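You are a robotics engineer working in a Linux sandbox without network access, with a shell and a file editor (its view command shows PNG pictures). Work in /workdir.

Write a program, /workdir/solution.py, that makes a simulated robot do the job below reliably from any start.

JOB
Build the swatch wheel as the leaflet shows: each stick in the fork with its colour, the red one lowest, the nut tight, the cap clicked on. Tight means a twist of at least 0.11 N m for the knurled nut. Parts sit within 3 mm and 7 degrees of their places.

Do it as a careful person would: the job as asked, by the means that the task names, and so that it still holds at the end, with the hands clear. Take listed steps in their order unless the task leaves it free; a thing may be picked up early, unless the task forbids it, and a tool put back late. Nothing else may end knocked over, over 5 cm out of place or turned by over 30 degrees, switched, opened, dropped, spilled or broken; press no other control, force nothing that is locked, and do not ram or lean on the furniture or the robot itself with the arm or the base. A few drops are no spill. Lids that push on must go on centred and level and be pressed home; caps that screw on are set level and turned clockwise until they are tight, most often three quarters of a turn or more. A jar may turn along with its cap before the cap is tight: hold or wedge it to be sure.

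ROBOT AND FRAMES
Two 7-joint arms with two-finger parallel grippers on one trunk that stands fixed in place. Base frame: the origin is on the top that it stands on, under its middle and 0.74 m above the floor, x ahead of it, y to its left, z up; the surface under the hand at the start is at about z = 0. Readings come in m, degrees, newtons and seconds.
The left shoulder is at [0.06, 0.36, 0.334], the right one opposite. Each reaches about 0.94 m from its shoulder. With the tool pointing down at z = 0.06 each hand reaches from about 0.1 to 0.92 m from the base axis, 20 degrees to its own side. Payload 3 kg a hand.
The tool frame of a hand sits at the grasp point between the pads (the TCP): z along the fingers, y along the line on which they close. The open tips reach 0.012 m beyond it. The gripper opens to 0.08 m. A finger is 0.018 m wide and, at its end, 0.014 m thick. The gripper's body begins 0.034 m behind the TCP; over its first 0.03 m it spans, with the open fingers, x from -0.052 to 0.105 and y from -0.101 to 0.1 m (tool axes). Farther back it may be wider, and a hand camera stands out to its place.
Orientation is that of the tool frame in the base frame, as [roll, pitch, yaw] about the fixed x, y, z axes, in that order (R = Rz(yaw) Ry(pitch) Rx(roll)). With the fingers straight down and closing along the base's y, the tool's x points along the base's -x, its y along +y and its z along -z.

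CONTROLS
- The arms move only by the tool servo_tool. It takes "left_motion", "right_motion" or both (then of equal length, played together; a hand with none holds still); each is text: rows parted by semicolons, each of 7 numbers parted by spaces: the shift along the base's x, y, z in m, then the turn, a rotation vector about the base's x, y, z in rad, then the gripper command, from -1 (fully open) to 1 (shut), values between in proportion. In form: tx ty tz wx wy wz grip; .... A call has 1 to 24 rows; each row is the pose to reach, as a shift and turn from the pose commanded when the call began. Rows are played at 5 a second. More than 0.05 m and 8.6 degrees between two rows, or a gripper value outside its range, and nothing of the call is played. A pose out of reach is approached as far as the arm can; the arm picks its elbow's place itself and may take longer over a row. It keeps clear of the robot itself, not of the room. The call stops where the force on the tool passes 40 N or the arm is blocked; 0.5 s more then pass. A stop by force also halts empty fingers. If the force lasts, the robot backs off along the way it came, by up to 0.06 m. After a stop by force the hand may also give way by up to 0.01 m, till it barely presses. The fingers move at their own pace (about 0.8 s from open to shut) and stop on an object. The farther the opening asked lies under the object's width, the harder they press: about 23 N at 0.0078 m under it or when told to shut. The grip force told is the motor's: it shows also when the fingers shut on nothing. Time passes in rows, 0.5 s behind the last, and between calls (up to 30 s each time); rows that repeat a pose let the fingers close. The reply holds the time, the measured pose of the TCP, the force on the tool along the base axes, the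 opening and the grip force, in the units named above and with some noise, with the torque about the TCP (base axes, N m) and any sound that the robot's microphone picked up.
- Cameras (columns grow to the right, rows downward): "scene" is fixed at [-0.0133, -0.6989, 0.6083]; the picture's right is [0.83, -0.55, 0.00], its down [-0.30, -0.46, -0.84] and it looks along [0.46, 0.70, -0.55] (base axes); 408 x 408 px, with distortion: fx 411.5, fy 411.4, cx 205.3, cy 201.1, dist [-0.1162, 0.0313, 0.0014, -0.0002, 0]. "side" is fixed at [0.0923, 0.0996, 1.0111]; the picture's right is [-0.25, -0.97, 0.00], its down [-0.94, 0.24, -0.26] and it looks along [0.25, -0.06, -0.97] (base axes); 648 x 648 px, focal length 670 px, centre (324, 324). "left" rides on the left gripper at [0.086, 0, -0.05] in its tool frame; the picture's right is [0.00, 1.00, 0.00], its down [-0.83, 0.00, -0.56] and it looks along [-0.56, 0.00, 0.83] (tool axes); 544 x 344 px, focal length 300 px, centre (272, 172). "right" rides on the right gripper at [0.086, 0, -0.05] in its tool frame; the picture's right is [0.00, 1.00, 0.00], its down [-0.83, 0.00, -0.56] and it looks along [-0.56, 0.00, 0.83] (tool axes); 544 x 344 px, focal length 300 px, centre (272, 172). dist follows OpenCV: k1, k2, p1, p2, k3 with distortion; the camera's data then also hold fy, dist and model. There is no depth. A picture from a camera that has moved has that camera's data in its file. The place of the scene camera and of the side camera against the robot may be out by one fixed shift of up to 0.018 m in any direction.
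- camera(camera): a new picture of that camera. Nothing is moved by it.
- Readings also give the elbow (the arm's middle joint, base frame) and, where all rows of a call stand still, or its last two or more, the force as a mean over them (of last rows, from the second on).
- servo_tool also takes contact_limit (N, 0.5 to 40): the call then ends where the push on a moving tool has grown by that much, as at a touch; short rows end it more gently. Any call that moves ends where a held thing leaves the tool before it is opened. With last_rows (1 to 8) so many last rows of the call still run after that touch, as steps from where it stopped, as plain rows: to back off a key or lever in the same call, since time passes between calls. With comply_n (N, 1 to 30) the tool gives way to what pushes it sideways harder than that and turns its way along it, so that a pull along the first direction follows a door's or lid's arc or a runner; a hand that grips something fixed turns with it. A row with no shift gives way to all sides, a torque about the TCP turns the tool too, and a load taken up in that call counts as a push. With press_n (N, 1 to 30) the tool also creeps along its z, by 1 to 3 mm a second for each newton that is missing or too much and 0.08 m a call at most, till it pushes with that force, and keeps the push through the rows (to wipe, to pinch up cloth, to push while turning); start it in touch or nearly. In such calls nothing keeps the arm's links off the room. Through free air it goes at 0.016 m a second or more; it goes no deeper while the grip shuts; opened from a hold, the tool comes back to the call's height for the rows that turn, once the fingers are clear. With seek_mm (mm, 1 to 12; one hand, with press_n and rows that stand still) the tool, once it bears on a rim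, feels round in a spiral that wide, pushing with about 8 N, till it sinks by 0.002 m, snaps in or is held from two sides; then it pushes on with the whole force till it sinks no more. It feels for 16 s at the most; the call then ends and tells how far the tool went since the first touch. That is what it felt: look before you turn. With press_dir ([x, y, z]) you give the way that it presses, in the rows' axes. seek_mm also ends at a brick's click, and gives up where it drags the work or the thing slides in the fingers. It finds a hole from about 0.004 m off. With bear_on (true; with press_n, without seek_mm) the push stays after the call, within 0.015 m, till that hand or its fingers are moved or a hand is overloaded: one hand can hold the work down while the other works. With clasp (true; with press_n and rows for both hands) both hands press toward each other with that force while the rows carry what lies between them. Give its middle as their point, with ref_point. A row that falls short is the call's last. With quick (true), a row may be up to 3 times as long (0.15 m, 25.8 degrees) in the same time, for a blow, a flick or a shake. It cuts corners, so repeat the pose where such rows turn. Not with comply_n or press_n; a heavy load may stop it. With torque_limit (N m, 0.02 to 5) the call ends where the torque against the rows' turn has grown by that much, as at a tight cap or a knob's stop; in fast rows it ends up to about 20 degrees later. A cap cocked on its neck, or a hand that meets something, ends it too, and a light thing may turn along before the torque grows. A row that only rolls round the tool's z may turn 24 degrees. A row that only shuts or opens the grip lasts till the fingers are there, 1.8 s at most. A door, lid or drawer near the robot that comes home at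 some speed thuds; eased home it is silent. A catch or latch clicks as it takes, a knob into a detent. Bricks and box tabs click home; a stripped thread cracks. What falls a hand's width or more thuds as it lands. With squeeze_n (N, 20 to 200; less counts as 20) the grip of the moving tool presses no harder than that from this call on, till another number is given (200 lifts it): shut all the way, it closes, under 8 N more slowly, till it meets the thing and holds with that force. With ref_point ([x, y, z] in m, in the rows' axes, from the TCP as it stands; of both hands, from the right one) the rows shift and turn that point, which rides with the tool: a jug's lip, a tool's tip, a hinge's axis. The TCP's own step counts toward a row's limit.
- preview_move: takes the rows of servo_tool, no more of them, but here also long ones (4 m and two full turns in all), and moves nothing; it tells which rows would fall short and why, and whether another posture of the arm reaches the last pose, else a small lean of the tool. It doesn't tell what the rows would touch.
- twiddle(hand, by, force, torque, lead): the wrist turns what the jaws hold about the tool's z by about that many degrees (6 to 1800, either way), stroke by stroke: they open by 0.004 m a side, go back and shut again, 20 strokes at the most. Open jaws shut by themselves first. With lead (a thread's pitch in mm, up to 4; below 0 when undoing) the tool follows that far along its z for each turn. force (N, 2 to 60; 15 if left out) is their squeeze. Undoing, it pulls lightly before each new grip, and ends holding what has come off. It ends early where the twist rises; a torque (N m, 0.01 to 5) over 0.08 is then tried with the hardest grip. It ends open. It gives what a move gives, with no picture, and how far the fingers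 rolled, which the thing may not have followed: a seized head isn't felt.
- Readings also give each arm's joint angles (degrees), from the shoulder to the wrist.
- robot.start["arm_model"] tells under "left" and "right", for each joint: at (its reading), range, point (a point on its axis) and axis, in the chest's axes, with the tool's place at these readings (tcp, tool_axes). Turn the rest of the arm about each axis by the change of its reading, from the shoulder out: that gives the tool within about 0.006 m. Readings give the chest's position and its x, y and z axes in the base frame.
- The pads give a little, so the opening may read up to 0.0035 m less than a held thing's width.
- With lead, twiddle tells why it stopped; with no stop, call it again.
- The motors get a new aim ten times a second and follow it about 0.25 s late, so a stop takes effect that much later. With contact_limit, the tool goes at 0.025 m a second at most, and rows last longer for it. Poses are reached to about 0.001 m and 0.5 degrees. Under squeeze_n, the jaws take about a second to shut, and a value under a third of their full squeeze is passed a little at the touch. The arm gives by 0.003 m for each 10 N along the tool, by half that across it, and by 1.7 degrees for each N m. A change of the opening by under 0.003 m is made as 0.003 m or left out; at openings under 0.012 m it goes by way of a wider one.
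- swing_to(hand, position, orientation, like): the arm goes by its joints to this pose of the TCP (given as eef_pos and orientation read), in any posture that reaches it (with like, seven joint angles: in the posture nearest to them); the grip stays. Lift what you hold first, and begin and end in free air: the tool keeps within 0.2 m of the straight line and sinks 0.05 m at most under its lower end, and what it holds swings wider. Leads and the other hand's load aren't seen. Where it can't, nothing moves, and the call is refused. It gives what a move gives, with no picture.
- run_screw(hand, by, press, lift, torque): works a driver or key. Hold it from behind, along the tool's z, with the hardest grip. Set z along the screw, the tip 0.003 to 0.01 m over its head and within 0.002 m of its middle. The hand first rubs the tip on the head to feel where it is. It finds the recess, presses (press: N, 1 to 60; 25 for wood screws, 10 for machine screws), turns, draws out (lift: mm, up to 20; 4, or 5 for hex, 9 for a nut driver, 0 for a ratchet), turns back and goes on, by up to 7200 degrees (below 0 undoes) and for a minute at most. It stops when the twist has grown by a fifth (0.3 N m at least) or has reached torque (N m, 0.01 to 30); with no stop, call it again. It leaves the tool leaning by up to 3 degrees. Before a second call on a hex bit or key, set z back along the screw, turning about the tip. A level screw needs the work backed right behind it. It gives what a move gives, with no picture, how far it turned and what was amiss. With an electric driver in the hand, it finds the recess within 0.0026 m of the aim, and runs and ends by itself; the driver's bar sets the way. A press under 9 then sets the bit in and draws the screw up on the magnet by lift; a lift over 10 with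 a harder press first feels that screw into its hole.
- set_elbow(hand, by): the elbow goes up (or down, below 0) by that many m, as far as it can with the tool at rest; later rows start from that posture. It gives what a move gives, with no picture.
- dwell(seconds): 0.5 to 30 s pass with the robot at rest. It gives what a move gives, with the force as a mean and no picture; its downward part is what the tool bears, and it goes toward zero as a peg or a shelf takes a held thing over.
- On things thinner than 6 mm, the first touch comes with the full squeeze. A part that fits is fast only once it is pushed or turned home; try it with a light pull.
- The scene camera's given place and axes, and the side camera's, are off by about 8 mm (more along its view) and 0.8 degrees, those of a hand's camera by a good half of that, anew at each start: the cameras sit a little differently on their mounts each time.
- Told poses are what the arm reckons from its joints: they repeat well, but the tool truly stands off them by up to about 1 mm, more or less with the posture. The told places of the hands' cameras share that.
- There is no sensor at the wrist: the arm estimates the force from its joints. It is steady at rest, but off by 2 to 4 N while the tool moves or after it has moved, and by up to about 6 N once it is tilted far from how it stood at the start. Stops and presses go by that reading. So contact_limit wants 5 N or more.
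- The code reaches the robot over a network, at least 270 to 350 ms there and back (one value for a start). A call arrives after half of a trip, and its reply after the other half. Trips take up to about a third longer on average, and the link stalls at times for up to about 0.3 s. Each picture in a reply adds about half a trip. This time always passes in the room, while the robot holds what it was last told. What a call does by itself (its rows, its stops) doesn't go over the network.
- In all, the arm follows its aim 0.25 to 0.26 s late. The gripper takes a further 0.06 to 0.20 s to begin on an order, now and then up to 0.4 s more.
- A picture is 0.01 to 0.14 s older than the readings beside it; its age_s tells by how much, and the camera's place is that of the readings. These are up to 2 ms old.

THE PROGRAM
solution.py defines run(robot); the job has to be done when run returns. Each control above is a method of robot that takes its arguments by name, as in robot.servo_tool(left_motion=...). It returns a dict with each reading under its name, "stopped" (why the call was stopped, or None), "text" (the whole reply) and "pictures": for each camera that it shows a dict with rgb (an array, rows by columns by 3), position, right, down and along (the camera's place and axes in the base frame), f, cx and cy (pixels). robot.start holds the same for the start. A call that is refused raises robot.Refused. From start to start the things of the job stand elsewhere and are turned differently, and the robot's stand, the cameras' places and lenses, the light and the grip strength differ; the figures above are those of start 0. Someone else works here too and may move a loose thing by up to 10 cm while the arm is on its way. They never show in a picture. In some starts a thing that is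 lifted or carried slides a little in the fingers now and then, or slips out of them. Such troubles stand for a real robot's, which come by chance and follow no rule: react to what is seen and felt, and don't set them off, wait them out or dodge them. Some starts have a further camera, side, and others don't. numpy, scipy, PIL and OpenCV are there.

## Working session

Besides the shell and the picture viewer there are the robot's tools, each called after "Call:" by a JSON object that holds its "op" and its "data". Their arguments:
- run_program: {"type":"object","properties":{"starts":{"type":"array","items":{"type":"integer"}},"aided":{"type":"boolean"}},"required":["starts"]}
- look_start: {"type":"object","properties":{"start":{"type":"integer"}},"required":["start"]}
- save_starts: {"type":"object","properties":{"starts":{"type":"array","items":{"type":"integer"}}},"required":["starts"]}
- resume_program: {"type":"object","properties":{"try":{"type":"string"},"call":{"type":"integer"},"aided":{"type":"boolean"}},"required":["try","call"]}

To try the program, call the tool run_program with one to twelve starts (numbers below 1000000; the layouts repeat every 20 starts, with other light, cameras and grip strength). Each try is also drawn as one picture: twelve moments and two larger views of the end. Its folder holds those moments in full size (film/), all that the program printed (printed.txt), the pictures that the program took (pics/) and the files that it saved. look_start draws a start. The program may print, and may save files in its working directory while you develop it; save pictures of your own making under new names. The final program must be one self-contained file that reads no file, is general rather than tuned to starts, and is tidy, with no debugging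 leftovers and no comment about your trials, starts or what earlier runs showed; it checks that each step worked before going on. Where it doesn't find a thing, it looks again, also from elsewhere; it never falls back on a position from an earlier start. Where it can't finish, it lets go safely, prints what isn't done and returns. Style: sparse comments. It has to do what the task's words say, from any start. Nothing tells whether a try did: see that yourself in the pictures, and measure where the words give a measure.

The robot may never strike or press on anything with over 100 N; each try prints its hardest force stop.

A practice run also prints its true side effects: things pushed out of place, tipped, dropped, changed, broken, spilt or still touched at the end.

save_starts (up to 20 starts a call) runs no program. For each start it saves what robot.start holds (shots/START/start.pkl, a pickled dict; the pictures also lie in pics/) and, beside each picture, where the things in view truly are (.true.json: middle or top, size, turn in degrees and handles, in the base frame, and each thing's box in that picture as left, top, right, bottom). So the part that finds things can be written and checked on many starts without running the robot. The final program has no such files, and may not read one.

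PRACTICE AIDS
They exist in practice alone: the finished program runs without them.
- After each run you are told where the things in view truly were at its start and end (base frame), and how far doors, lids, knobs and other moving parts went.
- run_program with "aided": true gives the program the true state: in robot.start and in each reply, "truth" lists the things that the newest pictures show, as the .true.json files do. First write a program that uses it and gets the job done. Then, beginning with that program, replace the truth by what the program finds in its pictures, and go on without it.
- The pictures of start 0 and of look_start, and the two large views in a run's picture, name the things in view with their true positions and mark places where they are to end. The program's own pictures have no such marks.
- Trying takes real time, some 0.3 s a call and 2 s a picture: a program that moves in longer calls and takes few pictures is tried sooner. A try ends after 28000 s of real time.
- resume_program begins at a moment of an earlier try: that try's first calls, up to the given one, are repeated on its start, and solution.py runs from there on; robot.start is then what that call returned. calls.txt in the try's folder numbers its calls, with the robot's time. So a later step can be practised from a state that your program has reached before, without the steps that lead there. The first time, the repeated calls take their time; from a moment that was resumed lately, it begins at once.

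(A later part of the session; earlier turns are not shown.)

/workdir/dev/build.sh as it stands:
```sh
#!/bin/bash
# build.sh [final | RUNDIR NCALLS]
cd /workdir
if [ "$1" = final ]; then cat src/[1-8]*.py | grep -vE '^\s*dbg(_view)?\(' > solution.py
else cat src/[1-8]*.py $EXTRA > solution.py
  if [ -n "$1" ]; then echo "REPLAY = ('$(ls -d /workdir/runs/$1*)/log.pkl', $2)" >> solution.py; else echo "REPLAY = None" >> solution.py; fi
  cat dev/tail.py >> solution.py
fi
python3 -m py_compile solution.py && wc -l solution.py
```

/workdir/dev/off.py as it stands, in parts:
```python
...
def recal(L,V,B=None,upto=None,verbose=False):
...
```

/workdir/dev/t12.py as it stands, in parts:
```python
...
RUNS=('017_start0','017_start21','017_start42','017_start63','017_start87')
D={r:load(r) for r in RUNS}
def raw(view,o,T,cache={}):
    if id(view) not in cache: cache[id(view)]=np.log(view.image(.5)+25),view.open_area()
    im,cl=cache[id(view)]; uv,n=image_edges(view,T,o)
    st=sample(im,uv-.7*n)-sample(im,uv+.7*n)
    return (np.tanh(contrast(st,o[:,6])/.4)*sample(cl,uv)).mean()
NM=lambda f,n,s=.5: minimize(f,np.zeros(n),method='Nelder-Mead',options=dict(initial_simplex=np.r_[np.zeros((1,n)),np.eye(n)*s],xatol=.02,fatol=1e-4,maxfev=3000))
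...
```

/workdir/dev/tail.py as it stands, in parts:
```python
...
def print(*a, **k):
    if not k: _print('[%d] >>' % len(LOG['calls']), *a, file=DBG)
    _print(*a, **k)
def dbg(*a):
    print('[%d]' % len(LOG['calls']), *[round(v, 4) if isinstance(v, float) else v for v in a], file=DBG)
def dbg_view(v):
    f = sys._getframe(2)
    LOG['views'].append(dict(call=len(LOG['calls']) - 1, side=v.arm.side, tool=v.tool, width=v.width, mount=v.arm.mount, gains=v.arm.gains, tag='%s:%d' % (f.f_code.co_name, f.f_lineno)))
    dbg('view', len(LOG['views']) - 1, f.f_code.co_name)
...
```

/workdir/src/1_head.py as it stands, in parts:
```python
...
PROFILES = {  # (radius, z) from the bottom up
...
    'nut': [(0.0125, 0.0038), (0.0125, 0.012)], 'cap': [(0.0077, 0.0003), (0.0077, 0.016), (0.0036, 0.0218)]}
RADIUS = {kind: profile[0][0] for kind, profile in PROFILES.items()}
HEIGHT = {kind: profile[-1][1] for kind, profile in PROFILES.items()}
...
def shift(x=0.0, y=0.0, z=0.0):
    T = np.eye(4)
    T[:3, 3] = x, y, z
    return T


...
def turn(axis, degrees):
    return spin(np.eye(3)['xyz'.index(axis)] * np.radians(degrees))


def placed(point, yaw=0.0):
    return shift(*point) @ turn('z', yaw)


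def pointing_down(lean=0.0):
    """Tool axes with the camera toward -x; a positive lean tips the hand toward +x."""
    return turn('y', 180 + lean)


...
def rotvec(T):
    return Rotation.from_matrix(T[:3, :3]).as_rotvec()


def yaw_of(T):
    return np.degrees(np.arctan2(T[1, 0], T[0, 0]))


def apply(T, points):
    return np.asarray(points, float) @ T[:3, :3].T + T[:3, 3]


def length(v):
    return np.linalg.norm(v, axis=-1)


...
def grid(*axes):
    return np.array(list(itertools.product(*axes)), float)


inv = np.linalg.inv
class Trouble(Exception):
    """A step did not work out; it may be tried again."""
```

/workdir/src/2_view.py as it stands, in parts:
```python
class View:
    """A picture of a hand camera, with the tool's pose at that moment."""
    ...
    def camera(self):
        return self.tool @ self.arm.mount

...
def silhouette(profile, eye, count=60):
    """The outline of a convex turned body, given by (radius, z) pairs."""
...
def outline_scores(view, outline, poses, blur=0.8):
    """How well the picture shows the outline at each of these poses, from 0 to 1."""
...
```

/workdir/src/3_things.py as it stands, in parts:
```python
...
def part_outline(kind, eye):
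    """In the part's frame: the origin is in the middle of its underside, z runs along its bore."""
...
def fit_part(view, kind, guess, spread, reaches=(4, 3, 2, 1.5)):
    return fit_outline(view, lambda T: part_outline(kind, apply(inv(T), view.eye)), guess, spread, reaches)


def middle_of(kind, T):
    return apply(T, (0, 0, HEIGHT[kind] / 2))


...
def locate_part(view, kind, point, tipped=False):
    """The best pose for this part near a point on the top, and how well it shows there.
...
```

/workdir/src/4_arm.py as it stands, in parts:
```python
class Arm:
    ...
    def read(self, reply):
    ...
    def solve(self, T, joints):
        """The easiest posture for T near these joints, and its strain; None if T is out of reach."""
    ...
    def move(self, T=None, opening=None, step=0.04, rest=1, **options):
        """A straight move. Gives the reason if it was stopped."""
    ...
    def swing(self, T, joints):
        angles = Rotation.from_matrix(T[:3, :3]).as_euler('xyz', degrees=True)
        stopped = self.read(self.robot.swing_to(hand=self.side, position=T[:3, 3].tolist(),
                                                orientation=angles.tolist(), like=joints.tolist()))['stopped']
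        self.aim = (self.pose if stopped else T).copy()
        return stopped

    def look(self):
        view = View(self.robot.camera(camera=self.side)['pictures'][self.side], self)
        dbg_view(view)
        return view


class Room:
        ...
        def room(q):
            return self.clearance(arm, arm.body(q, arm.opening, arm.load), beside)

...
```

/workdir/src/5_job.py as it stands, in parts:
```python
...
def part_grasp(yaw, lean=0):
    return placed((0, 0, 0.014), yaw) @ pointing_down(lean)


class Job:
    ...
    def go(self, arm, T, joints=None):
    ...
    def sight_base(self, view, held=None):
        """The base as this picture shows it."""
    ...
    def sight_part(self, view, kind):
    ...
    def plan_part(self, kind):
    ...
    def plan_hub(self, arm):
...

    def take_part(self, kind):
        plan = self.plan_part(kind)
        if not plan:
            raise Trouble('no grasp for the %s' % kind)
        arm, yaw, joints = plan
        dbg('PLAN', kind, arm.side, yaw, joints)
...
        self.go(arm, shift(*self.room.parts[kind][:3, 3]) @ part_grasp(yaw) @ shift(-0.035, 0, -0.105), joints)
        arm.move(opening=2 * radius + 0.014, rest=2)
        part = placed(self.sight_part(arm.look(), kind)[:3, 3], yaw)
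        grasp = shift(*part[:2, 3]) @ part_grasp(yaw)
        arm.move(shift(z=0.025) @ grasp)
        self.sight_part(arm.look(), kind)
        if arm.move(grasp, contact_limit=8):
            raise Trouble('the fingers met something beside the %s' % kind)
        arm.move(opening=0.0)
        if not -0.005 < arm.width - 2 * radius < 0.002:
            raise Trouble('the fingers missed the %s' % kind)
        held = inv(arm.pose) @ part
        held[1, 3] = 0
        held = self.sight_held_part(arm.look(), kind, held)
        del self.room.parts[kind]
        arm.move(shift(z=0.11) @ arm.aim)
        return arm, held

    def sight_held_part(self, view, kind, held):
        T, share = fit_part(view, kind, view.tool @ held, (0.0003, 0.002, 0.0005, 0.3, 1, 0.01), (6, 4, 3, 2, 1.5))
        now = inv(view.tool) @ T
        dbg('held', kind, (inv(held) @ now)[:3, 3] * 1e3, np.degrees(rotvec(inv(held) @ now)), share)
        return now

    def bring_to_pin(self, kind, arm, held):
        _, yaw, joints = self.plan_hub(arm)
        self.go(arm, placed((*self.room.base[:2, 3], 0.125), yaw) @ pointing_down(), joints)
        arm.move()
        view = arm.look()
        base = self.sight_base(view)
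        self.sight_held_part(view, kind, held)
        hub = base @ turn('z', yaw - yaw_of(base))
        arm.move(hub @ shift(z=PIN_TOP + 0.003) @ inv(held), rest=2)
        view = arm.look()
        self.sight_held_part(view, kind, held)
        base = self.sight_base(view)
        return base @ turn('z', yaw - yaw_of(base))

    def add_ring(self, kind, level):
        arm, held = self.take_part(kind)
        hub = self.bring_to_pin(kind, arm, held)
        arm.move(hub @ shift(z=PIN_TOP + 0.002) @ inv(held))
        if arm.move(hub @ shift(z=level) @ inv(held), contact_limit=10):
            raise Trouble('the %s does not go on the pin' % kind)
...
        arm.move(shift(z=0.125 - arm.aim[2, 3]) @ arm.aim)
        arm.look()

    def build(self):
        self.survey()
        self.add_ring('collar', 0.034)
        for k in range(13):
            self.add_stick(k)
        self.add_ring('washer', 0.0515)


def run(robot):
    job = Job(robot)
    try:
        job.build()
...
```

View /workdir/view/a.png

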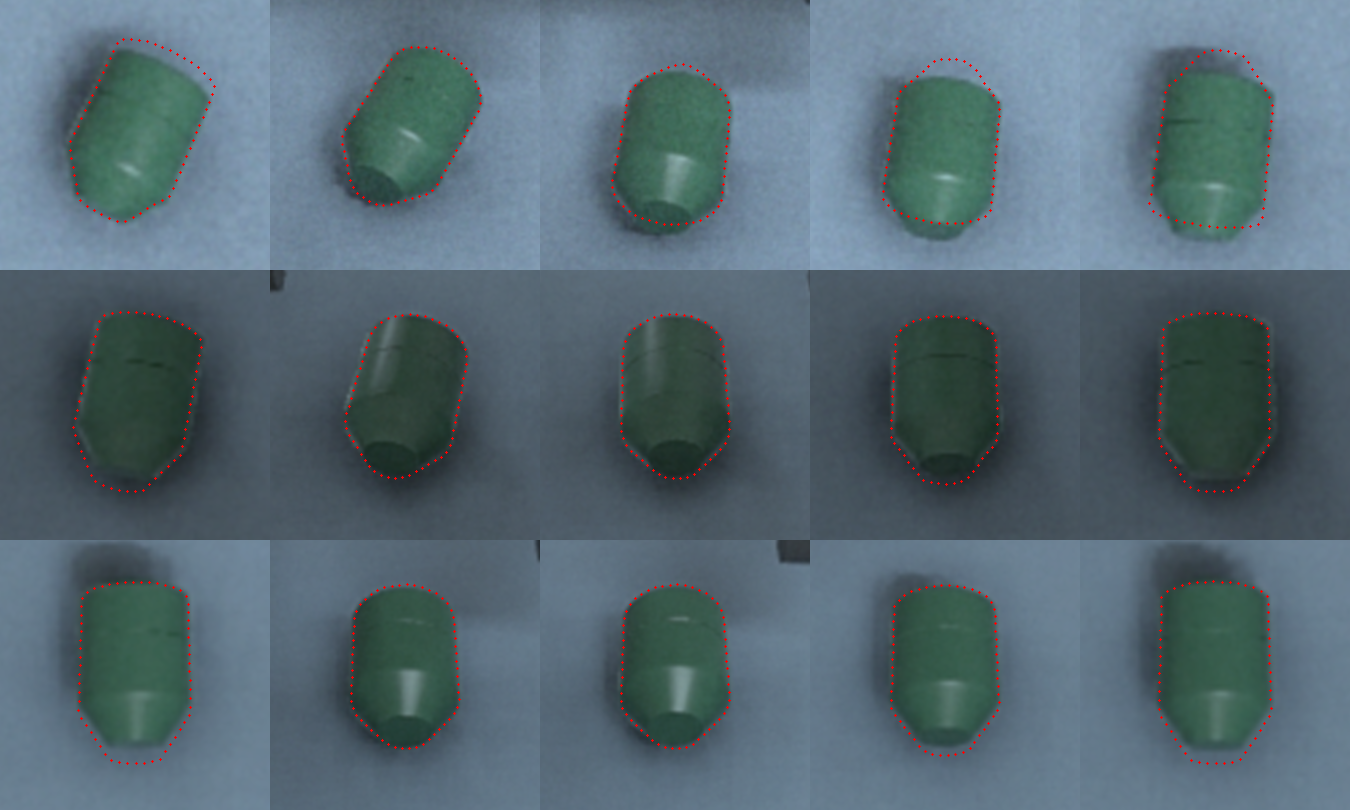

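```bash
cd /workdir/dev; cat > t15.py <<'E'
exec(open('t12.py').read().split('for r in RUNS:')[0])
for r in RUNS: recal(*D[r])
PROFILES['cap']=[(.0075,.0003),(.0075,.0145),(.004,.020)]; RADIUS['cap']=.0075; HEIGHT['cap']=.02
for r in RUNS:
    L,V=D[r]; M={tag:(V[i],G) for kd,tag,i,G in L['marks'] if kd=='cap'}
    vs=[M[n][0] for n in ('near2','mid2','far2')]
    T,sh=locate_part(vs[2],'cap',M['far2'][1][:3,3]*[1,1,.5]); T,sh=locate_part(vs[2],'cap',middle_of('cap',T))
    def o(x,v,S): return silhouette([(.0075+x[4]*5e-4-.0004,0),(.0075+x[4]*5e-4,.0004),(.0075+x[4]*5e-4,.0145+x[5]*1e-3),(.004+x[6]*1e-3,.02+x[7]*1e-3)],apply(inv(S),v.eye))
    mv=lambda x:shift(*(x[:3]*1e-3))@T@turn('x',x[3]*3)
    res=NM(lambda x:-sum(raw(v,o(x,v,mv(x)),mv(x)) for v in vs),8); x=res.x
    print('%.2f'%sh,'z %.2f R %.2f B %.2f r %.2f H %.2f'%(mv(x)[2,3]*1e3,7.5+x[4]*.5,14.5+x[5],4+x[6],20+x[7]),'%.2f'%(-res.fun/3))
E
python3 t15.py
```

```text
0.88 z 8.43 R 7.59 B 15.46 r 2.68 H 20.61 0.38
0.83 z 7.98 R 7.79 B 14.28 r 4.24 H 19.99 0.41
0.89 z 8.52 R 7.66 B 14.71 r 3.89 H 19.97 0.38
0.60 z 8.08 R 7.50 B 14.48 r 3.84 H 20.36 0.28
0.83 z 8.08 R 7.66 B 14.79 r 4.02 H 20.02 0.33
```

```bash
cd /workdir; python3 - <<'E'
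p='src/1_head.py'; s=open(p).read()
s=s.replace("[(0.0077, 0.0003), (0.0077, 0.016), (0.0036, 0.0218)]","[(0.0077, 0.0002), (0.0077, 0.0147), (0.004, 0.02)]")
open(p,'w').write(s)
p='src/5_job.py'; s=open(p).read()
a=s.index("    def take_part"); b=s.index("    def bring_to_pin")
s=s[:a]+'''    def take_part(self, kind):
        plan = self.plan_part(kind)
        if not plan:
            raise Trouble('no grasp for the %s' % kind)
        arm, yaw, joints = plan
        dbg('PLAN', kind, arm.side, yaw, joints)
        radius = RADIUS[kind]
        self.go(arm, shift(*self.room.parts[kind][:3, 3]) @ part_grasp(yaw) @ shift(-0.035, 0, -0.105), joints)
        arm.move(opening=2 * radius + 0.014, rest=2)
        arm.move(shift(*self.sight_part(arm.look(), kind)[:2, 3], 0.03) @ part_grasp(yaw))
        part = placed((*self.sight_part(arm.look(), kind)[:2, 3], 0), yaw)
        if arm.move(shift(*part[:2, 3]) @ part_grasp(yaw), contact_limit=8):
            raise Trouble('the fingers met something beside the %s' % kind)
        arm.move(opening=0.0)
        if not -0.005 < arm.width - 2 * radius < 0.002:
            raise Trouble('the fingers missed the %s' % kind)
        held = inv(arm.pose) @ part
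        held[1, 3] = 0
        del self.room.parts[kind]
        arm.move(shift(z=0.11) @ arm.aim)
        return arm, held

    def sight_held_part(self, view, kind, held):
        """The part's pose in the tool's frame, after it may have slid in the fingers."""
        guess = view.tool @ held
        poses = [view.tool @ shift(x, 0, z) @ held for x, z in grid(np.arange(-12, 13) * 6e-4, np.arange(-3, 8) * 1e-3)]
        best = poses[outline_scores(view, part_outline(kind, apply(inv(guess), view.eye)), poses).argmax()]
        T, share = fit_part(view, kind, best, (0.002, 0.0005, 0.002, 0.3, 5, 0.01), (3, 2, 1.5, 1.5))
        dbg('held free', kind, (inv(guess) @ T)[:3, 3] * 1e3, np.degrees(rotvec(inv(guess) @ T)), share)
        if length(middle_of(kind, T) - middle_of(kind, guess)) < 0.002 and T[:3, 2] @ guess[:3, 2] > 0.997:
            T, share = fit_part(view, kind, guess, (0.0003, 0.0005, 0.0002, 0.1, 0.2, 0.01), (5, 3, 2, 1.5))
            dbg('held near', kind, (inv(guess) @ T)[:3, 3] * 1e3, np.degrees(rotvec(inv(guess) @ T)), share)
        if share < 0.4:
            raise Trouble('the %s is not in the fingers as it was' % kind)
        return inv(view.tool) @ T

'''+s[b:]
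a=s.index("    def bring_to_pin"); b=s.index("    def build")
s=s[:a]+'''    def bring_to_pin(self, kind, arm, held):
        _, yaw, joints = self.plan_hub(arm)
        self.go(arm, placed((*self.room.base[:2, 3], 0.125), yaw) @ pointing_down(), joints)
        arm.move()
        view = arm.look()
        base = self.sight_base(view)
        held = self.sight_held_part(view, kind, held)
        hub = base @ turn('z', yaw - yaw_of(base))
        arm.move(hub @ shift(z=PIN_TOP + 0.005) @ inv(held), rest=2)
        view = arm.look()
        held = self.sight_held_part(view, kind, held)
        base = self.sight_base(view)
        return base @ turn('z', yaw - yaw_of(base)), held

    def add_ring(self, kind, level):
        arm, held = self.take_part(kind)
        hub, held = self.bring_to_pin(kind, arm, held)
        arm.move(hub @ shift(z=PIN_TOP + 0.002) @ inv(held))
        if arm.move(hub @ shift(z=level) @ inv(held), contact_limit=10):
            print('the %s does not go on the pin' % kind)
        dbg_view(View(self.robot.camera(camera=arm.side)['pictures'][arm.side], arm))
        arm.move(opening=2 * RADIUS[kind] + 0.008)
        arm.move(shift(z=0.125 - arm.aim[2, 3]) @ arm.aim)
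        arm.look()

    def add_nut(self):
        arm, held = self.take_part('nut')
        hub, held = self.bring_to_pin('nut', arm, held)
        arm.move(hub @ shift(z=PIN_TOP + 0.002) @ inv(held))
        self.more(arm, hub, held)

    def more(self, arm, hub, held):
        pass

'''+s[b:]
s=s.replace("self.add_ring('washer', 0.0515)","self.add_ring('washer', 0.0505)\n        self.add_nut()")
open(p,'w').write(s)
E
dev/build.sh
```

```text
1322 solution.py
```

Call:
{"op": "run_program", "data": {"starts": [0]}}

```text
start 0: the program ran to its end; ended at 220 s after 139 calls; force stops 0; side effects: none; picture: runs/018_start0/film.png
truly, at the start (base frame, m): hub collar middle [0.475, 0.249, 0.006], turned -8.0 degrees; red display stick middle [0.335, 0.25, 0.018], turned 20.0 degrees; orange display stick middle [0.39, -0.196, 0.018], turned -2.0 degrees; yellow display stick middle [0.301, 0.34, 0.018], turned 20.0 degrees; green display stick middle [0.357, 0.19, 0.018], turned 20.0 degrees; teal display stick middle [0.387, -0.26, 0.018], turned -2.0 degrees; blue display stick middle [0.324, 0.28, 0.018], turned 20.0 degrees; purple display stick middle [0.392, -0.164, 0.018], turned -2.0 degrees; pink display stick middle [0.385, -0.324, 0.018], turned -2.0 degrees; white display stick middle [0.346, 0.22, 0.018], turned 20.0 degrees; beige display stick middle [0.389, -0.228, 0.018], turned -2.0 degrees; brown display stick middle [0.313, 0.31, 0.018], turned 20.0 degrees; grey display stick middle [0.368, 0.16, 0.018], turned 20.0 degrees; black display stick middle [0.386, -0.292, 0.018], turned -2.0 degrees; hub washer middle [0.139, 0.234, 0.004], turned 62.0 degrees; knurled nut middle [0.35, -0.38, 0.006], turned -147.0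 degrees
truly, at the end (base frame, m): hub collar middle [0.32, 0.0, 0.018], turned 13.0 degrees; red display stick middle [0.264, 0.0, 0.026], turned 180.0 degrees; orange display stick middle [0.271, 0.026, 0.028], turned 152.0 degrees; yellow display stick middle [0.301, 0.34, 0.018], turned 20.0 degrees; green display stick middle [0.357, 0.19, 0.018], turned 20.0 degrees; teal display stick middle [0.387, -0.26, 0.018], turned -2.0 degrees; blue display stick middle [0.324, 0.28, 0.018], turned 20.0 degrees; purple display stick middle [0.392, -0.164, 0.018], turned -2.0 degrees; pink display stick middle [0.385, -0.324, 0.018], turned -2.0 degrees; white display stick middle [0.346, 0.22, 0.018], turned 20.0 degrees; beige display stick middle [0.389, -0.228, 0.018], turned -2.0 degrees; brown display stick middle [0.313, 0.31, 0.018], turned 20.0 degrees; grey display stick middle [0.368, 0.16, 0.018], turned 20.0 degrees; black display stick middle [0.386, -0.292, 0.018], turned -2.0 degrees; hub washer middle [0.139, 0.234, 0.004], turned 62.0 degrees; knurled nut middle [0.35, -0.38, 0.006], turned -147.0 degrees
Not finished: the right arm finds no clear way
calls 139 views 38 cpu 18
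```

```bash
cd /workdir; grep -vE '^\[[0-9]+\] view' runs/018*/dbg.txt | sed -n '/PLAN collar/,$p' | cut -c1-150 | grep -vE '^\[(8[5-9]|9[0-9]|1[01][0-9]|12[0-6])\]   [lr]'
```

```text
[64] PLAN collar left 340 [ 15.46   9.05   0.   144.51   0.    26.43  -4.55]
[65]   l [507.  236.8 118.3] w 0.0799 F [-2.2  1.4  0. ] q [ 15.3   9.1   0.  144.6   0.7  26.2  -5.2] 
[66]   l [507.2 236.5 118.5] w 0.0323 F [-1.2  0.9  0. ] q [ 15.4   9.1   0.  144.6   0.5  26.3  -5.1] 
[67] part collar [473.86 249.01  -0.01] [-0.51  0.82 -0.  ] 0.7174
[68]   l [473.5 249.   43.8] w 0.0323 F [-0.6  1.1  0. ] q [ 14.8  18.3   0.2 149.4   0.8  12.2  -5.8] 
[69] part collar [473.88 248.8    0.06] [ 0.01 -0.21  0.06] 0.7501
[70]   l [474.1 248.9  13.4] w 0.0323 F [-0.2  1.  -0.9] q [ 14.7  24.1   0.3 147.8   0.8   8.1  -5.8] 
[71]   l [474.1 248.8  13.5] w 0.0175 F [-0.2  0.8 -0.8] q [ 14.7  24.1   0.3 147.8   0.7   8.1  -5.8] 
[72]   l [473.3 248.7 124.1] w 0.0175 F [ 0.7  0.7 -0.4] q [ 14.9   3.7   0.1 151.2   0.1  25.2  -5.1] 
[73]   l [319.5  -0.6 124.8] w 0.0175 F [ 0.5  0.7 -0.2] q [ 50.3   5.6   3.8 148.4  -0.5  25.8  54.4] 
[74]   l [319.8  -0.4 124.9] w 0.0175 F [ 0.5  0.5 -0.1] q [ 50.2   5.6   3.8 148.4  -0.6  25.8  54.4] 
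[75] base [319.54  -0.32   0.44] [ 0.   -0.   -0.01] 0.8721
[75] held free collar [ 0.58  0.07 -0.04] [-0.01  1.26  0.  ] 0.7892
[75] held near collar [0.34 0.05 0.21] [-0.   0.1 -0. ] 0.7626
[76]   l [319.2  -0.1  97. ] w 0.0175 F [ 1.5 -0.1  1.5] q [ 55.2  10.2  -0.9 148.2   0.7  21.4  53.5] 
[77] held free collar [-1.63 -0.02  0.78] [ 0.    1.97 -0.  ] 0.9119
[77] held near collar [-0.09  0.   -0.02] [-0.    0.08  0.  ] 0.8436
[77] base [319.44  -0.08   0.27] [ 0.   -0.   -0.01] 0.8279
[78]   l [319.2   0.1  94. ] w 0.0175 F [ 0.2  3.9 -0.5] q [ 55.2  10.7  -0.8 148.2   0.7  20.9  53.5] 
[79]   l [319.4   0.5  48. ] w 0.0175 F [0.5 1.1 0.7] q [ 54.8  18.8  -0.4 146.9   1.   14.   53.2] 
[81]   l [319.3   0.3  47.5] w 0.0257 F [-1.4  1.4 -1. ] q [ 54.8  18.9  -0.4 146.9   1.   14.   53.2] 
[82]   l [319.6  -0.2 125. ] w 0.0257 F [1.3 0.5 0.9] q [ 54.7   5.5  -0.5 148.4   0.3  25.8  53.7] 
[83] PLAN red right [0.04 0.   0.01] [ 66.68  33.6    0.   102.55   0.01  43.87  46.28] [  58.65    3.09   -0.    152.41   -0.01   24.51 -121.1 ]
[84]   l [299.7 210.  432.6] w 0.0257 F [0.1 1.2 0.1] q [ 30.8 -51.5   0.7 147.2   0.9  84.1   8.3] 
[89] stick red [ 0.53  0.3  -0.03] 0.9907 [0.82 0.21 0.23]
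[91] stick red [-0.23 -0.06  0.23] 0.9074 [0.67 0.3  0.31]
[98] base [320.03  -0.33  -0.33] [0.   0.   0.49] 0.9821
[100] held [ 0.46 -0.14 -0.05] [ 0.15 -0.43  0.16] 0.813
[100] base [320.33   0.12  -0.58] [0.   0.   0.04] 0.8776
[101] hover [ 0.2  -0.02 81.33]
[103] tipped -1.0 0.4961 0.0498
[108] base [320.19  -0.01  -0.35] [0.   0.   0.14] 0.95
[108] seated [ 3.   1.5 -0.7] 0.8663 0.8663
[108] PLAN orange right [0.04 0.   0.01] [ 27.71  -6.35   0.   164.41  -0.01  21.97  30.49] [ 59.31   5.42  -0.   149.03  -0.01  25.55 -93.42]
[111] stick orange [ 0.3  -0.69 -0.12] 0.9815 [1.03 0.59 0.3 ]
[113] stick orange [-0.2   0.12  0.49] 0.9444 [0.92 0.58 0.42]
[120] base [320.7   -0.45  -0.19] [0.   0.   0.12] 0.9018
[122] held [-0.32  0.01 -0.05] [ 0.01 -0.02 -0.02] 0.8394
[122] base [320.11  -0.42  -0.74] [ 0.   -0.   -0.64] 0.8684
[123] hover [ 0.09  0.07 81.85]
[125] tipped -1.0 0.5371 0.1292
[128]   r [284.6  18.4  38.7] w 0.0158 F [-0.8  1.1  1.1] q [ 56.1  20.3   2.5 147.2  -3.6  12.3 -90. ] 
[129]   r [283.9  18.  124.9] w 0.0158 F [ 0.8 -1.9  0.4] q [ 56.2   5.    3.1 149.3  -0.4  25.4 -92.4] 
[130] base [320.09  -0.39  -0.43] [0.   0.   0.46] 0.8355
[130] seated [1.5 1.5 0. ] 0.8753 0.8753
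[130] PLAN yellow right [0.04 0.   0.01] [71.89 45.88 -0.   80.75 -0.   53.38 51.68] [ 58.86   7.76  -0.   145.56  -0.01  26.69 -66.12]
[131] refused it found no way there; nothing moved
[132]   r [285.  176.  144.8] w 0.0158 F [ 0.2 -0.8  0.1] q [ 67.7  20.7  -0.6 120.7   1.4  38.6 -19.7] 
[133] refused it found no way there; nothing moved
[134] refused it found no way there; nothing moved
[135]   r [286.5 254.4 154.6] w 0.0158 F [-0.1 -0.9 -0.7] q [ 68.8  30.4   1.  102.9  -0.1  46.8  16.5] 
[136] refused it found no way there; nothing moved
[137] refused it found no way there; nothing moved
[138]   r [286.7 294.3 159.2] w 0.0158 F [ 0.   0.2 -1.8] q [72.  36.2 -1.4 92.2  1.6 51.9 33. ] 
[139] refused it found no way there; nothing moved
[139] >> Not finished: the right arm finds no clear way
```

```bash
cd /workdir; cat > dev/x2.py <<'E'


def explore(self):
    self.room.leaflet = placed((0.51, 0, 0), 4)
    L, R = self.arms
    for arm in self.arms:
        arm.move(shift(-0.03, 0, 0.39 - arm.aim[2, 3]) @ arm.aim)
    def pv(arm, way, n=24):
        rows = '; '.join('%f %f %f 0 0 0 0.5' % tuple(np.array(way) * k / n) for k in range(1, n + 1))
        return self.robot.preview_move(**{arm.side + '_motion': rows})['text']
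    for z, yaw, lean in ((0.13, 0, 0), (0.13, 0, 25), (0.13, -90, 0)):
        self.go(R, placed((0.37, 0.34, z), yaw) @ pointing_down(lean))
        R.move(opening=0.02)
        print(z, yaw, lean, pv(R, (-0.24, 0, 0))[:700])
        for x in np.arange(0.34, 0.18, -0.01):
            T = placed((x, 0.34, z), yaw) @ pointing_down(lean)
            try:
                R.swing(T, R.solve(T, R.joints)[0])
            except self.robot.Refused as e:
                print('swing refused at', x, e); break
        R.move(shift(0.05) @ R.aim)
Job.build = explore
E
EXTRA=dev/x2.py dev/build.sh
```

```text
1344 solution.py
```

Call:
{"op": "run_program", "data": {"starts": [0]}}

```text
start 0: the program ran to its end; ended at 56 s after 43 calls; force stops 0; side effects: none; picture: runs/019_start0/film.png
truly, at the start (base frame, m): hub collar middle [0.475, 0.249, 0.006], turned -8.0 degrees; red display stick middle [0.335, 0.25, 0.018], turned 20.0 degrees; orange display stick middle [0.39, -0.196, 0.018], turned -2.0 degrees; yellow display stick middle [0.301, 0.34, 0.018], turned 20.0 degrees; green display stick middle [0.357, 0.19, 0.018], turned 20.0 degrees; teal display stick middle [0.387, -0.26, 0.018], turned -2.0 degrees; blue display stick middle [0.324, 0.28, 0.018], turned 20.0 degrees; purple display stick middle [0.392, -0.164, 0.018], turned -2.0 degrees; pink display stick middle [0.385, -0.324, 0.018], turned -2.0 degrees; white display stick middle [0.346, 0.22, 0.018], turned 20.0 degrees; beige display stick middle [0.389, -0.228, 0.018], turned -2.0 degrees; brown display stick middle [0.313, 0.31, 0.018], turned 20.0 degrees; grey display stick middle [0.368, 0.16, 0.018], turned 20.0 degrees; black display stick middle [0.386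, -0.292, 0.018], turned -2.0 degrees; hub washer middle [0.139, 0.234, 0.004], turned 62.0 degrees; knurled nut middle [0.35, -0.38, 0.006], turned -147.0 degrees
truly, at the end (base frame, m): hub collar middle [0.475, 0.249, 0.006], turned -8.0 degrees; red display stick middle [0.335, 0.25, 0.018], turned 20.0 degrees; orange display stick middle [0.39, -0.196, 0.018], turned -2.0 degrees; yellow display stick middle [0.301, 0.34, 0.018], turned 20.0 degrees; green display stick middle [0.357, 0.19, 0.018], turned 20.0 degrees; teal display stick middle [0.387, -0.26, 0.018], turned -2.0 degrees; blue display stick middle [0.324, 0.28, 0.018], turned 20.0 degrees; purple display stick middle [0.392, -0.164, 0.018], turned -2.0 degrees; pink display stick middle [0.385, -0.324, 0.018], turned -2.0 degrees; white display stick middle [0.346, 0.22, 0.018], turned 20.0 degrees; beige display stick middle [0.389, -0.228, 0.018], turned -2.0 degrees; brown display stick middle [0.313, 0.31, 0.018], turned 20.0 degrees; grey display stick middle [0.368, 0.16, 0.018], turned 20.0 degrees; black display stick middle [0.386, -0.292, 0.018], turned -2.0 degrees; hub washer middle [0.139, 0.234, 0.004], turned 62.0 degrees; knurled nut middle [0.35, -0.38, 0.006], turned -147.0 degrees
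0.13 0 0 right hand would fall short: row 14, 15, 16, 17, 18, 19, 20, 21, 22, 23, 24 (row 14: the arm would meet the other arm; short by 0.01 m and 0.0 degrees; no clear posture reaches the last pose from here)
swing refused at 0.29 it found no way there; nothing moved
0.13 0 25 right hand would fall short: row 19, 20, 21, 22, 23, 24 (row 19: the arm would meet the other arm; short by 0.01 m and 0.0 degrees; no clear posture reaches the last pose from here)
swing refused at 0.1999999999999999 it found no way there; nothing moved
0.13 -90 0 right hand would fall short: row 14, 15, 16, 17, 18, 19, 20, 21, 22, 23, 24 (row 14: the arm would meet the other arm; short by 0.01 m and 0.0 degrees; no clear posture reaches the last pose from here)
swing refused at 0.27999999999999997 it found no way there; nothing moved
calls 43 views 0 cpu 1
```

```bash
cd /workdir; cat dev/build.sh; cat src/1_head.py src/2_view.py
```

```text
#!/bin/bash
# build.sh [final | RUNDIR NCALLS]
cd /workdir
if [ "$1" = final ]; then cat src/[1-8]*.py | grep -vE '^\s*dbg(_view)?\(' > solution.py
else cat src/[1-8]*.py $EXTRA > solution.py
  if [ -n "$1" ]; then echo "REPLAY = ('$(ls -d /workdir/runs/$1*)/log.pkl', $2)" >> solution.py; else echo "REPLAY = None" >> solution.py; fi
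  cat dev/tail.py >> solution.py
fi
python3 -m py_compile solution.py && wc -l solution.py
"""Builds the swatch wheel: collar, thirteen sticks, washer, nut and cap."""
import itertools

import cv2
import numpy as np
from scipy.optimize import least_squares, linear_sum_assignment
from scipy.spatial.transform import Rotation

# Lengths are in m and angles in degrees. Poses are 4 x 4 matrices in the robot's base frame.
COLOURS = {
    'red': (.82, .20, .21), 'orange': (1.05, .58, .26), 'yellow': (1.01, .91, .27),
    'green': (.37, .77, .55), 'teal': (.19, .57, .61), 'blue': (.28, .46, .90),
    'purple': (.60, .39, .87), 'pink': (1.0, .61, .79), 'white': (1.0, 1.04, 1.06),
    'beige': (.89, .78, .61), 'brown': (.46, .32, .26), 'grey': (.46, .49, .54),
    'black': (.19, .19, .20)}
ORDER = list(COLOURS)
TABLE_TINT = np.array([0.84, 1.02, 1.17])

PLATE_TOP, PLATE_R, DOT_CIRCLE, DOT_R = 0.0115, 0.0895, 0.0783, 0.0089
PIN_TOP, FORK_R, FORK_STEP = 0.0785, 0.065, 360 / 13
STICK_T, STICK_W, RING_R, HOLE_R, TIP_END = 0.002, 0.0111, 0.007, 0.00315, 0.119
RACK_LEVEL, FIRST_LEVEL = 0.017, 0.025
PROFILES = {  # (radius, z) from the bottom up
    'collar': [(0.009, 0.0005), (0.009, 0.012)], 'washer': [(0.013, 0.0004), (0.013, 0.008)],
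    'nut': [(0.0125, 0.0038), (0.0125, 0.012)], 'cap': [(0.0077, 0.0002), (0.0077, 0.0147), (0.004, 0.02)]}
RADIUS = {kind: profile[0][0] for kind, profile in PROFILES.items()}
HEIGHT = {kind: profile[-1][1] for kind, profile in PROFILES.items()}
LEAFLET_W, LEAFLET_DEPTH, LEAFLET_H = 0.43, 0.14, 0.28
FINGER_TIP = 0.012


def shift(x=0.0, y=0.0, z=0.0):
    T = np.eye(4)
    T[:3, 3] = x, y, z
    return T


def spin(vector):
    T = np.eye(4)
    T[:3, :3] = cv2.Rodrigues(np.asarray(vector, float))[0]
    return T


def turn(axis, degrees):
    return spin(np.eye(3)['xyz'.index(axis)] * np.radians(degrees))


def placed(point, yaw=0.0):
    return shift(*point) @ turn('z', yaw)


def pointing_down(lean=0.0):
    """Tool axes with the camera toward -x; a positive lean tips the hand toward +x."""
    return turn('y', 180 + lean)


def nudged(T, step):
    return T @ shift(*step[:3]) @ spin(step[3:6])


def rotvec(T):
    return Rotation.from_matrix(T[:3, :3]).as_rotvec()


def yaw_of(T):
    return np.degrees(np.arctan2(T[1, 0], T[0, 0]))


def apply(T, points):
    return np.asarray(points, float) @ T[:3, :3].T + T[:3, 3]


def length(v):
    return np.linalg.norm(v, axis=-1)


def apart(A, B):
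    return float(length(A[:2, 3] - B[:2, 3]))


def wrap(degrees):
    return (degrees + 180) % 360 - 180


def grid(*axes):
    return np.array(list(itertools.product(*axes)), float)


inv = np.linalg.inv


class Trouble(Exception):
    """A step did not work out; it may be tried again."""


class View:
    """A picture of a hand camera, with the tool's pose at that moment."""

    def __init__(self, picture, arm):
        self.arm, self.tool, self.width = arm, arm.pose.copy(), arm.width
        self.rgb = np.asarray(picture['rgb'], np.float32)
        self.focal = np.array([picture['f'], picture.get('fy') or picture['f']], float)
        self.centre = np.array([picture['cx'], picture['cy']], float) - 0.5
        self.dist = np.array(picture['dist'] if picture.get('dist') is not None else np.zeros(5), float)
        self.size = np.array(self.rgb.shape[1::-1])

    @property
    def camera(self):
        return self.tool @ self.arm.mount

    @property
    def eye(self):
        return self.camera[:3, 3]

    def project(self, points):
        P = apply(inv(self.camera), points)
        xy = np.clip(P[..., :2] / np.maximum(P[..., 2:], 1e-3), -20, 20)
        if self.dist.any():
            k1, k2, p1, p2, k3 = self.dist
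            r2 = np.minimum((xy ** 2).sum(-1, keepdims=True), 1.5)
            xy = xy * (1 + r2 * (k1 + r2 * (k2 + r2 * k3)) + 2 * (xy @ [[p2], [p1]])) + r2 * [p2, p1]
        return xy * self.focal + self.centre

    def image(self, blur=0.0):
        """The picture with the camera's colour cast taken out."""
        rgb = self.rgb * self.arm.gains
        return cv2.GaussianBlur(rgb, (0, 0), blur) if blur > 0.3 else rgb

    def open_area(self):
        """1 where the fingers are not in the way."""
        mask = np.ones(self.rgb.shape[:2], np.float32)
        w = self.width / 2
        for side in (-1, 1):
            corners = np.vstack([grid((-0.0105, 0.0105), (w - 0.0005, w + 0.016), [0.013]),
                                 grid((-0.012, 0.012), (w - 0.0005, w + 0.034), [-0.035])])
            uv = self.project(apply(self.tool, corners * [1, side, 1]))
            hull = cv2.convexHull(uv.round().astype(np.int32))
            cv2.fillConvexPoly(mask, hull, 0)
            cv2.polylines(mask, [hull], True, 0, self.arm.finger_margin)
        mask[:3] = mask[-3:] = mask[:, :3] = mask[:, -3:] = 0
        return mask

    def colours(self, points, blur=0.0):
        """The colours at these points, and whether they are in sight."""
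        uv = self.project(points)
        return sample(self.image(blur), uv), sample(self.open_area(), uv) > 0.5

    def plan(self, z, cell):
        """The picture laid out on the level z: its points, their colours and which are in sight."""
        axis = self.camera[:3, 2]
        height = self.eye[2] - z
        middle = self.eye[:2] + axis[:2] * height / max(-axis[2], 0.5)
        low = np.maximum(middle - 1.4 * height, (-0.15, -0.72))
        high = np.minimum(middle + 1.4 * height, (0.85, 0.82))
        x, y = np.meshgrid(np.arange(low[0], high[0], cell), np.arange(low[1], high[1], cell), indexing='ij')
        points = np.stack([x, y, np.full_like(x, z)], -1)
        return (points,) + self.colours(points, 0.4 * cell * self.focal[0] / height)


def sample(image, uv):
    flat = uv.reshape(-1, 2).astype(np.float32)
    rows = np.zeros((len(flat) // 1024 + 1, 1024, 2), np.float32)
    rows.reshape(-1, 2)[:len(flat)] = flat
    values = cv2.remap(image, rows, None, cv2.INTER_LINEAR).reshape(-1, *image.shape[2:])
    return values[:len(flat)].reshape(uv.shape[:-1] + image.shape[2:])


# An outline is an array of rows: a point, the edge's direction (anticlockwise as seen), and a
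# sign that is 1 where the inside is lighter, -1 where it is darker and 0 where either may be.
def circle(radius, z, sign=0, count=40, centre=(0, 0)):
    a = (np.arange(count) + 0.5) * 2 * np.pi / count
    c, s, zero = np.cos(a), np.sin(a), np.zeros(count)
    return np.c_[centre[0] + radius * c, centre[1] + radius * s, zero + z, -s, c, zero, zero + sign]


def rim(radius, low, high, eye, sign=0, count=40, bore=False):
    """The edge of a flat disc, or of a bore in it, as it shows against what lies behind."""
    rows = circle(radius, high, sign, count)
    facing = ((eye - rows[:, :3])[:, :2] * rows[:, :2]).sum(1) > 0
    rows[facing != bore, 2] = low
    return rows


def silhouette(profile, eye, count=60):
    """The outline of a convex turned body, given by (radius, z) pairs."""
    P = np.vstack([circle(r, z, count=48)[:, :3] for r, z in profile])
    back = eye / length(eye)
    u = np.cross((0.3, 0.5, 0.01), back)
    flat = (P - eye) @ np.c_[u, np.cross(back, u)] / ((eye - P) @ back)[:, None]
    hull = cv2.convexHull((flat * 1e3).astype(np.float32), returnPoints=False)[:, 0]
    steps, spans = (np.roll(a[hull], -1, 0) - a[hull] for a in (P, flat))
    run = np.r_[0, np.cumsum(length(spans))]
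    at = (np.arange(count) + 0.5) * run[-1] / count
    i = np.searchsorted(run, at) - 1
    part = ((at - run[i]) / (run[i + 1] - run[i]))[:, None]
    return np.c_[P[hull][i] + part * steps[i], steps[i] / length(steps[i])[:, None], np.zeros(count)]


def image_edges(view, T, outline):
    """Pixels and outward unit normals of an outline in the picture."""
    uv = view.project(apply(T, outline[:, :3]))
    along = view.project(apply(T, outline[:, :3] + 1e-4 * outline[:, 3:6])) - uv
    return uv, along[:, ::-1] * [-1, 1] / np.maximum(length(along), 1e-9)[:, None]


def contrast(step, sign):
    """A step of colour as one number. Without a sign, hue counts for more than shade."""
    light = step.mean(-1)
    return np.where(sign == 0, np.hypot(0.6 * light, 1.4 * length(step - light[..., None])), sign * light)


def outline_scores(view, outline, poses, blur=0.8):
    """How well the picture shows the outline at each of these poses, from 0 to 1."""
    image, clear = view.image(blur), view.open_area()
    normal = image_edges(view, poses[len(poses) // 2], outline)[1] * (0.6 + blur)
    poses = np.asarray(poses)
    uv = view.project(np.einsum('nij,mj->nmi', poses[:, :3, :3], outline[:, :3]) + poses[:, None, :3, 3])
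    step = np.log((sample(image, uv - normal) + 25) / (sample(image, uv + normal) + 25))
    return (np.tanh(contrast(step, outline[:, 6]) / 0.2) * sample(clear, uv)).mean(1)


def fit_outline(view, outline_from, start, spread, reaches):
    """Fits a pose to the picture's edges, in ever narrower searches (pixels).

    Gives the pose and the share of the outline in sight that was met.
    """
    image, clear = view.image(0.6), view.open_area()
    scale = np.r_[spread[:3], np.radians(spread[3:]), 0.3]
    x, share = np.zeros(7), 0.0
    for reach in reaches:
        T = nudged(start, x * scale)
        outline = outline_from(T)
        uv, normal = image_edges(view, T, outline)
        seen = sample(clear, uv) > 0.5
        if seen.sum() < 12:
            return T, 0.0
        outline, uv, normal = outline[seen], uv[seen], normal[seen]
        steps = np.arange(-reach - 1, reach + 1.1, 0.5)
        spots = uv[:, None] + steps[:, None] * normal[:, None]
        beside = normal[:, None, ::-1] * [0.8, -0.8]
        profile = sum(sample(image, spots + k * beside) for k in (-1, 0, 1)) / 3
        sign = outline[:, 6]
        slope = contrast(profile[:, :-2] - profile[:, 2:], sign[:, None])
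        left, mid, right = slope[:, :-2], slope[:, 1:-1], slope[:, 2:]
        peaks = np.where((mid >= left) & (mid > right), mid, 0)
        best = (peaks * np.exp(-(steps[2:-2] / reach) ** 2)).argmax(1)
        left, mid, right, peak = (a[np.arange(len(best)), best] for a in (left, mid, right, peaks))
        offset = steps[2:-2][best] + 0.25 * np.clip((right - left) / np.maximum(2 * mid - left - right, 1e-6), -1, 1)
        target = (uv * normal).sum(1) + offset
        trust = np.clip((peak - 1.5) / 6, 0, 1)

        def misses(x):
            pixels = view.project(apply(nudged(start, x * scale), outline[:, :3]))
            return (pixels * normal).sum(1) + sign * x[6] * scale[6] - target

        tolerance = max(0.35, 0.2 * reach)
        for _ in range(4):
            miss = misses(x)
            J = np.array([misses(x + 1e-3 * e) - miss for e in np.eye(7)]).T / 1e-3
            weight = trust / (1 + (miss / tolerance) ** 2) / (2 * tolerance) ** 2
            x = x - np.linalg.solve(J.T @ (J * weight[:, None]) + np.eye(7), J.T @ (weight * miss) + x)
        share = float((trust * (abs(misses(x)) < 0.9)).mean())
    return nudged(start, x * scale), share
```

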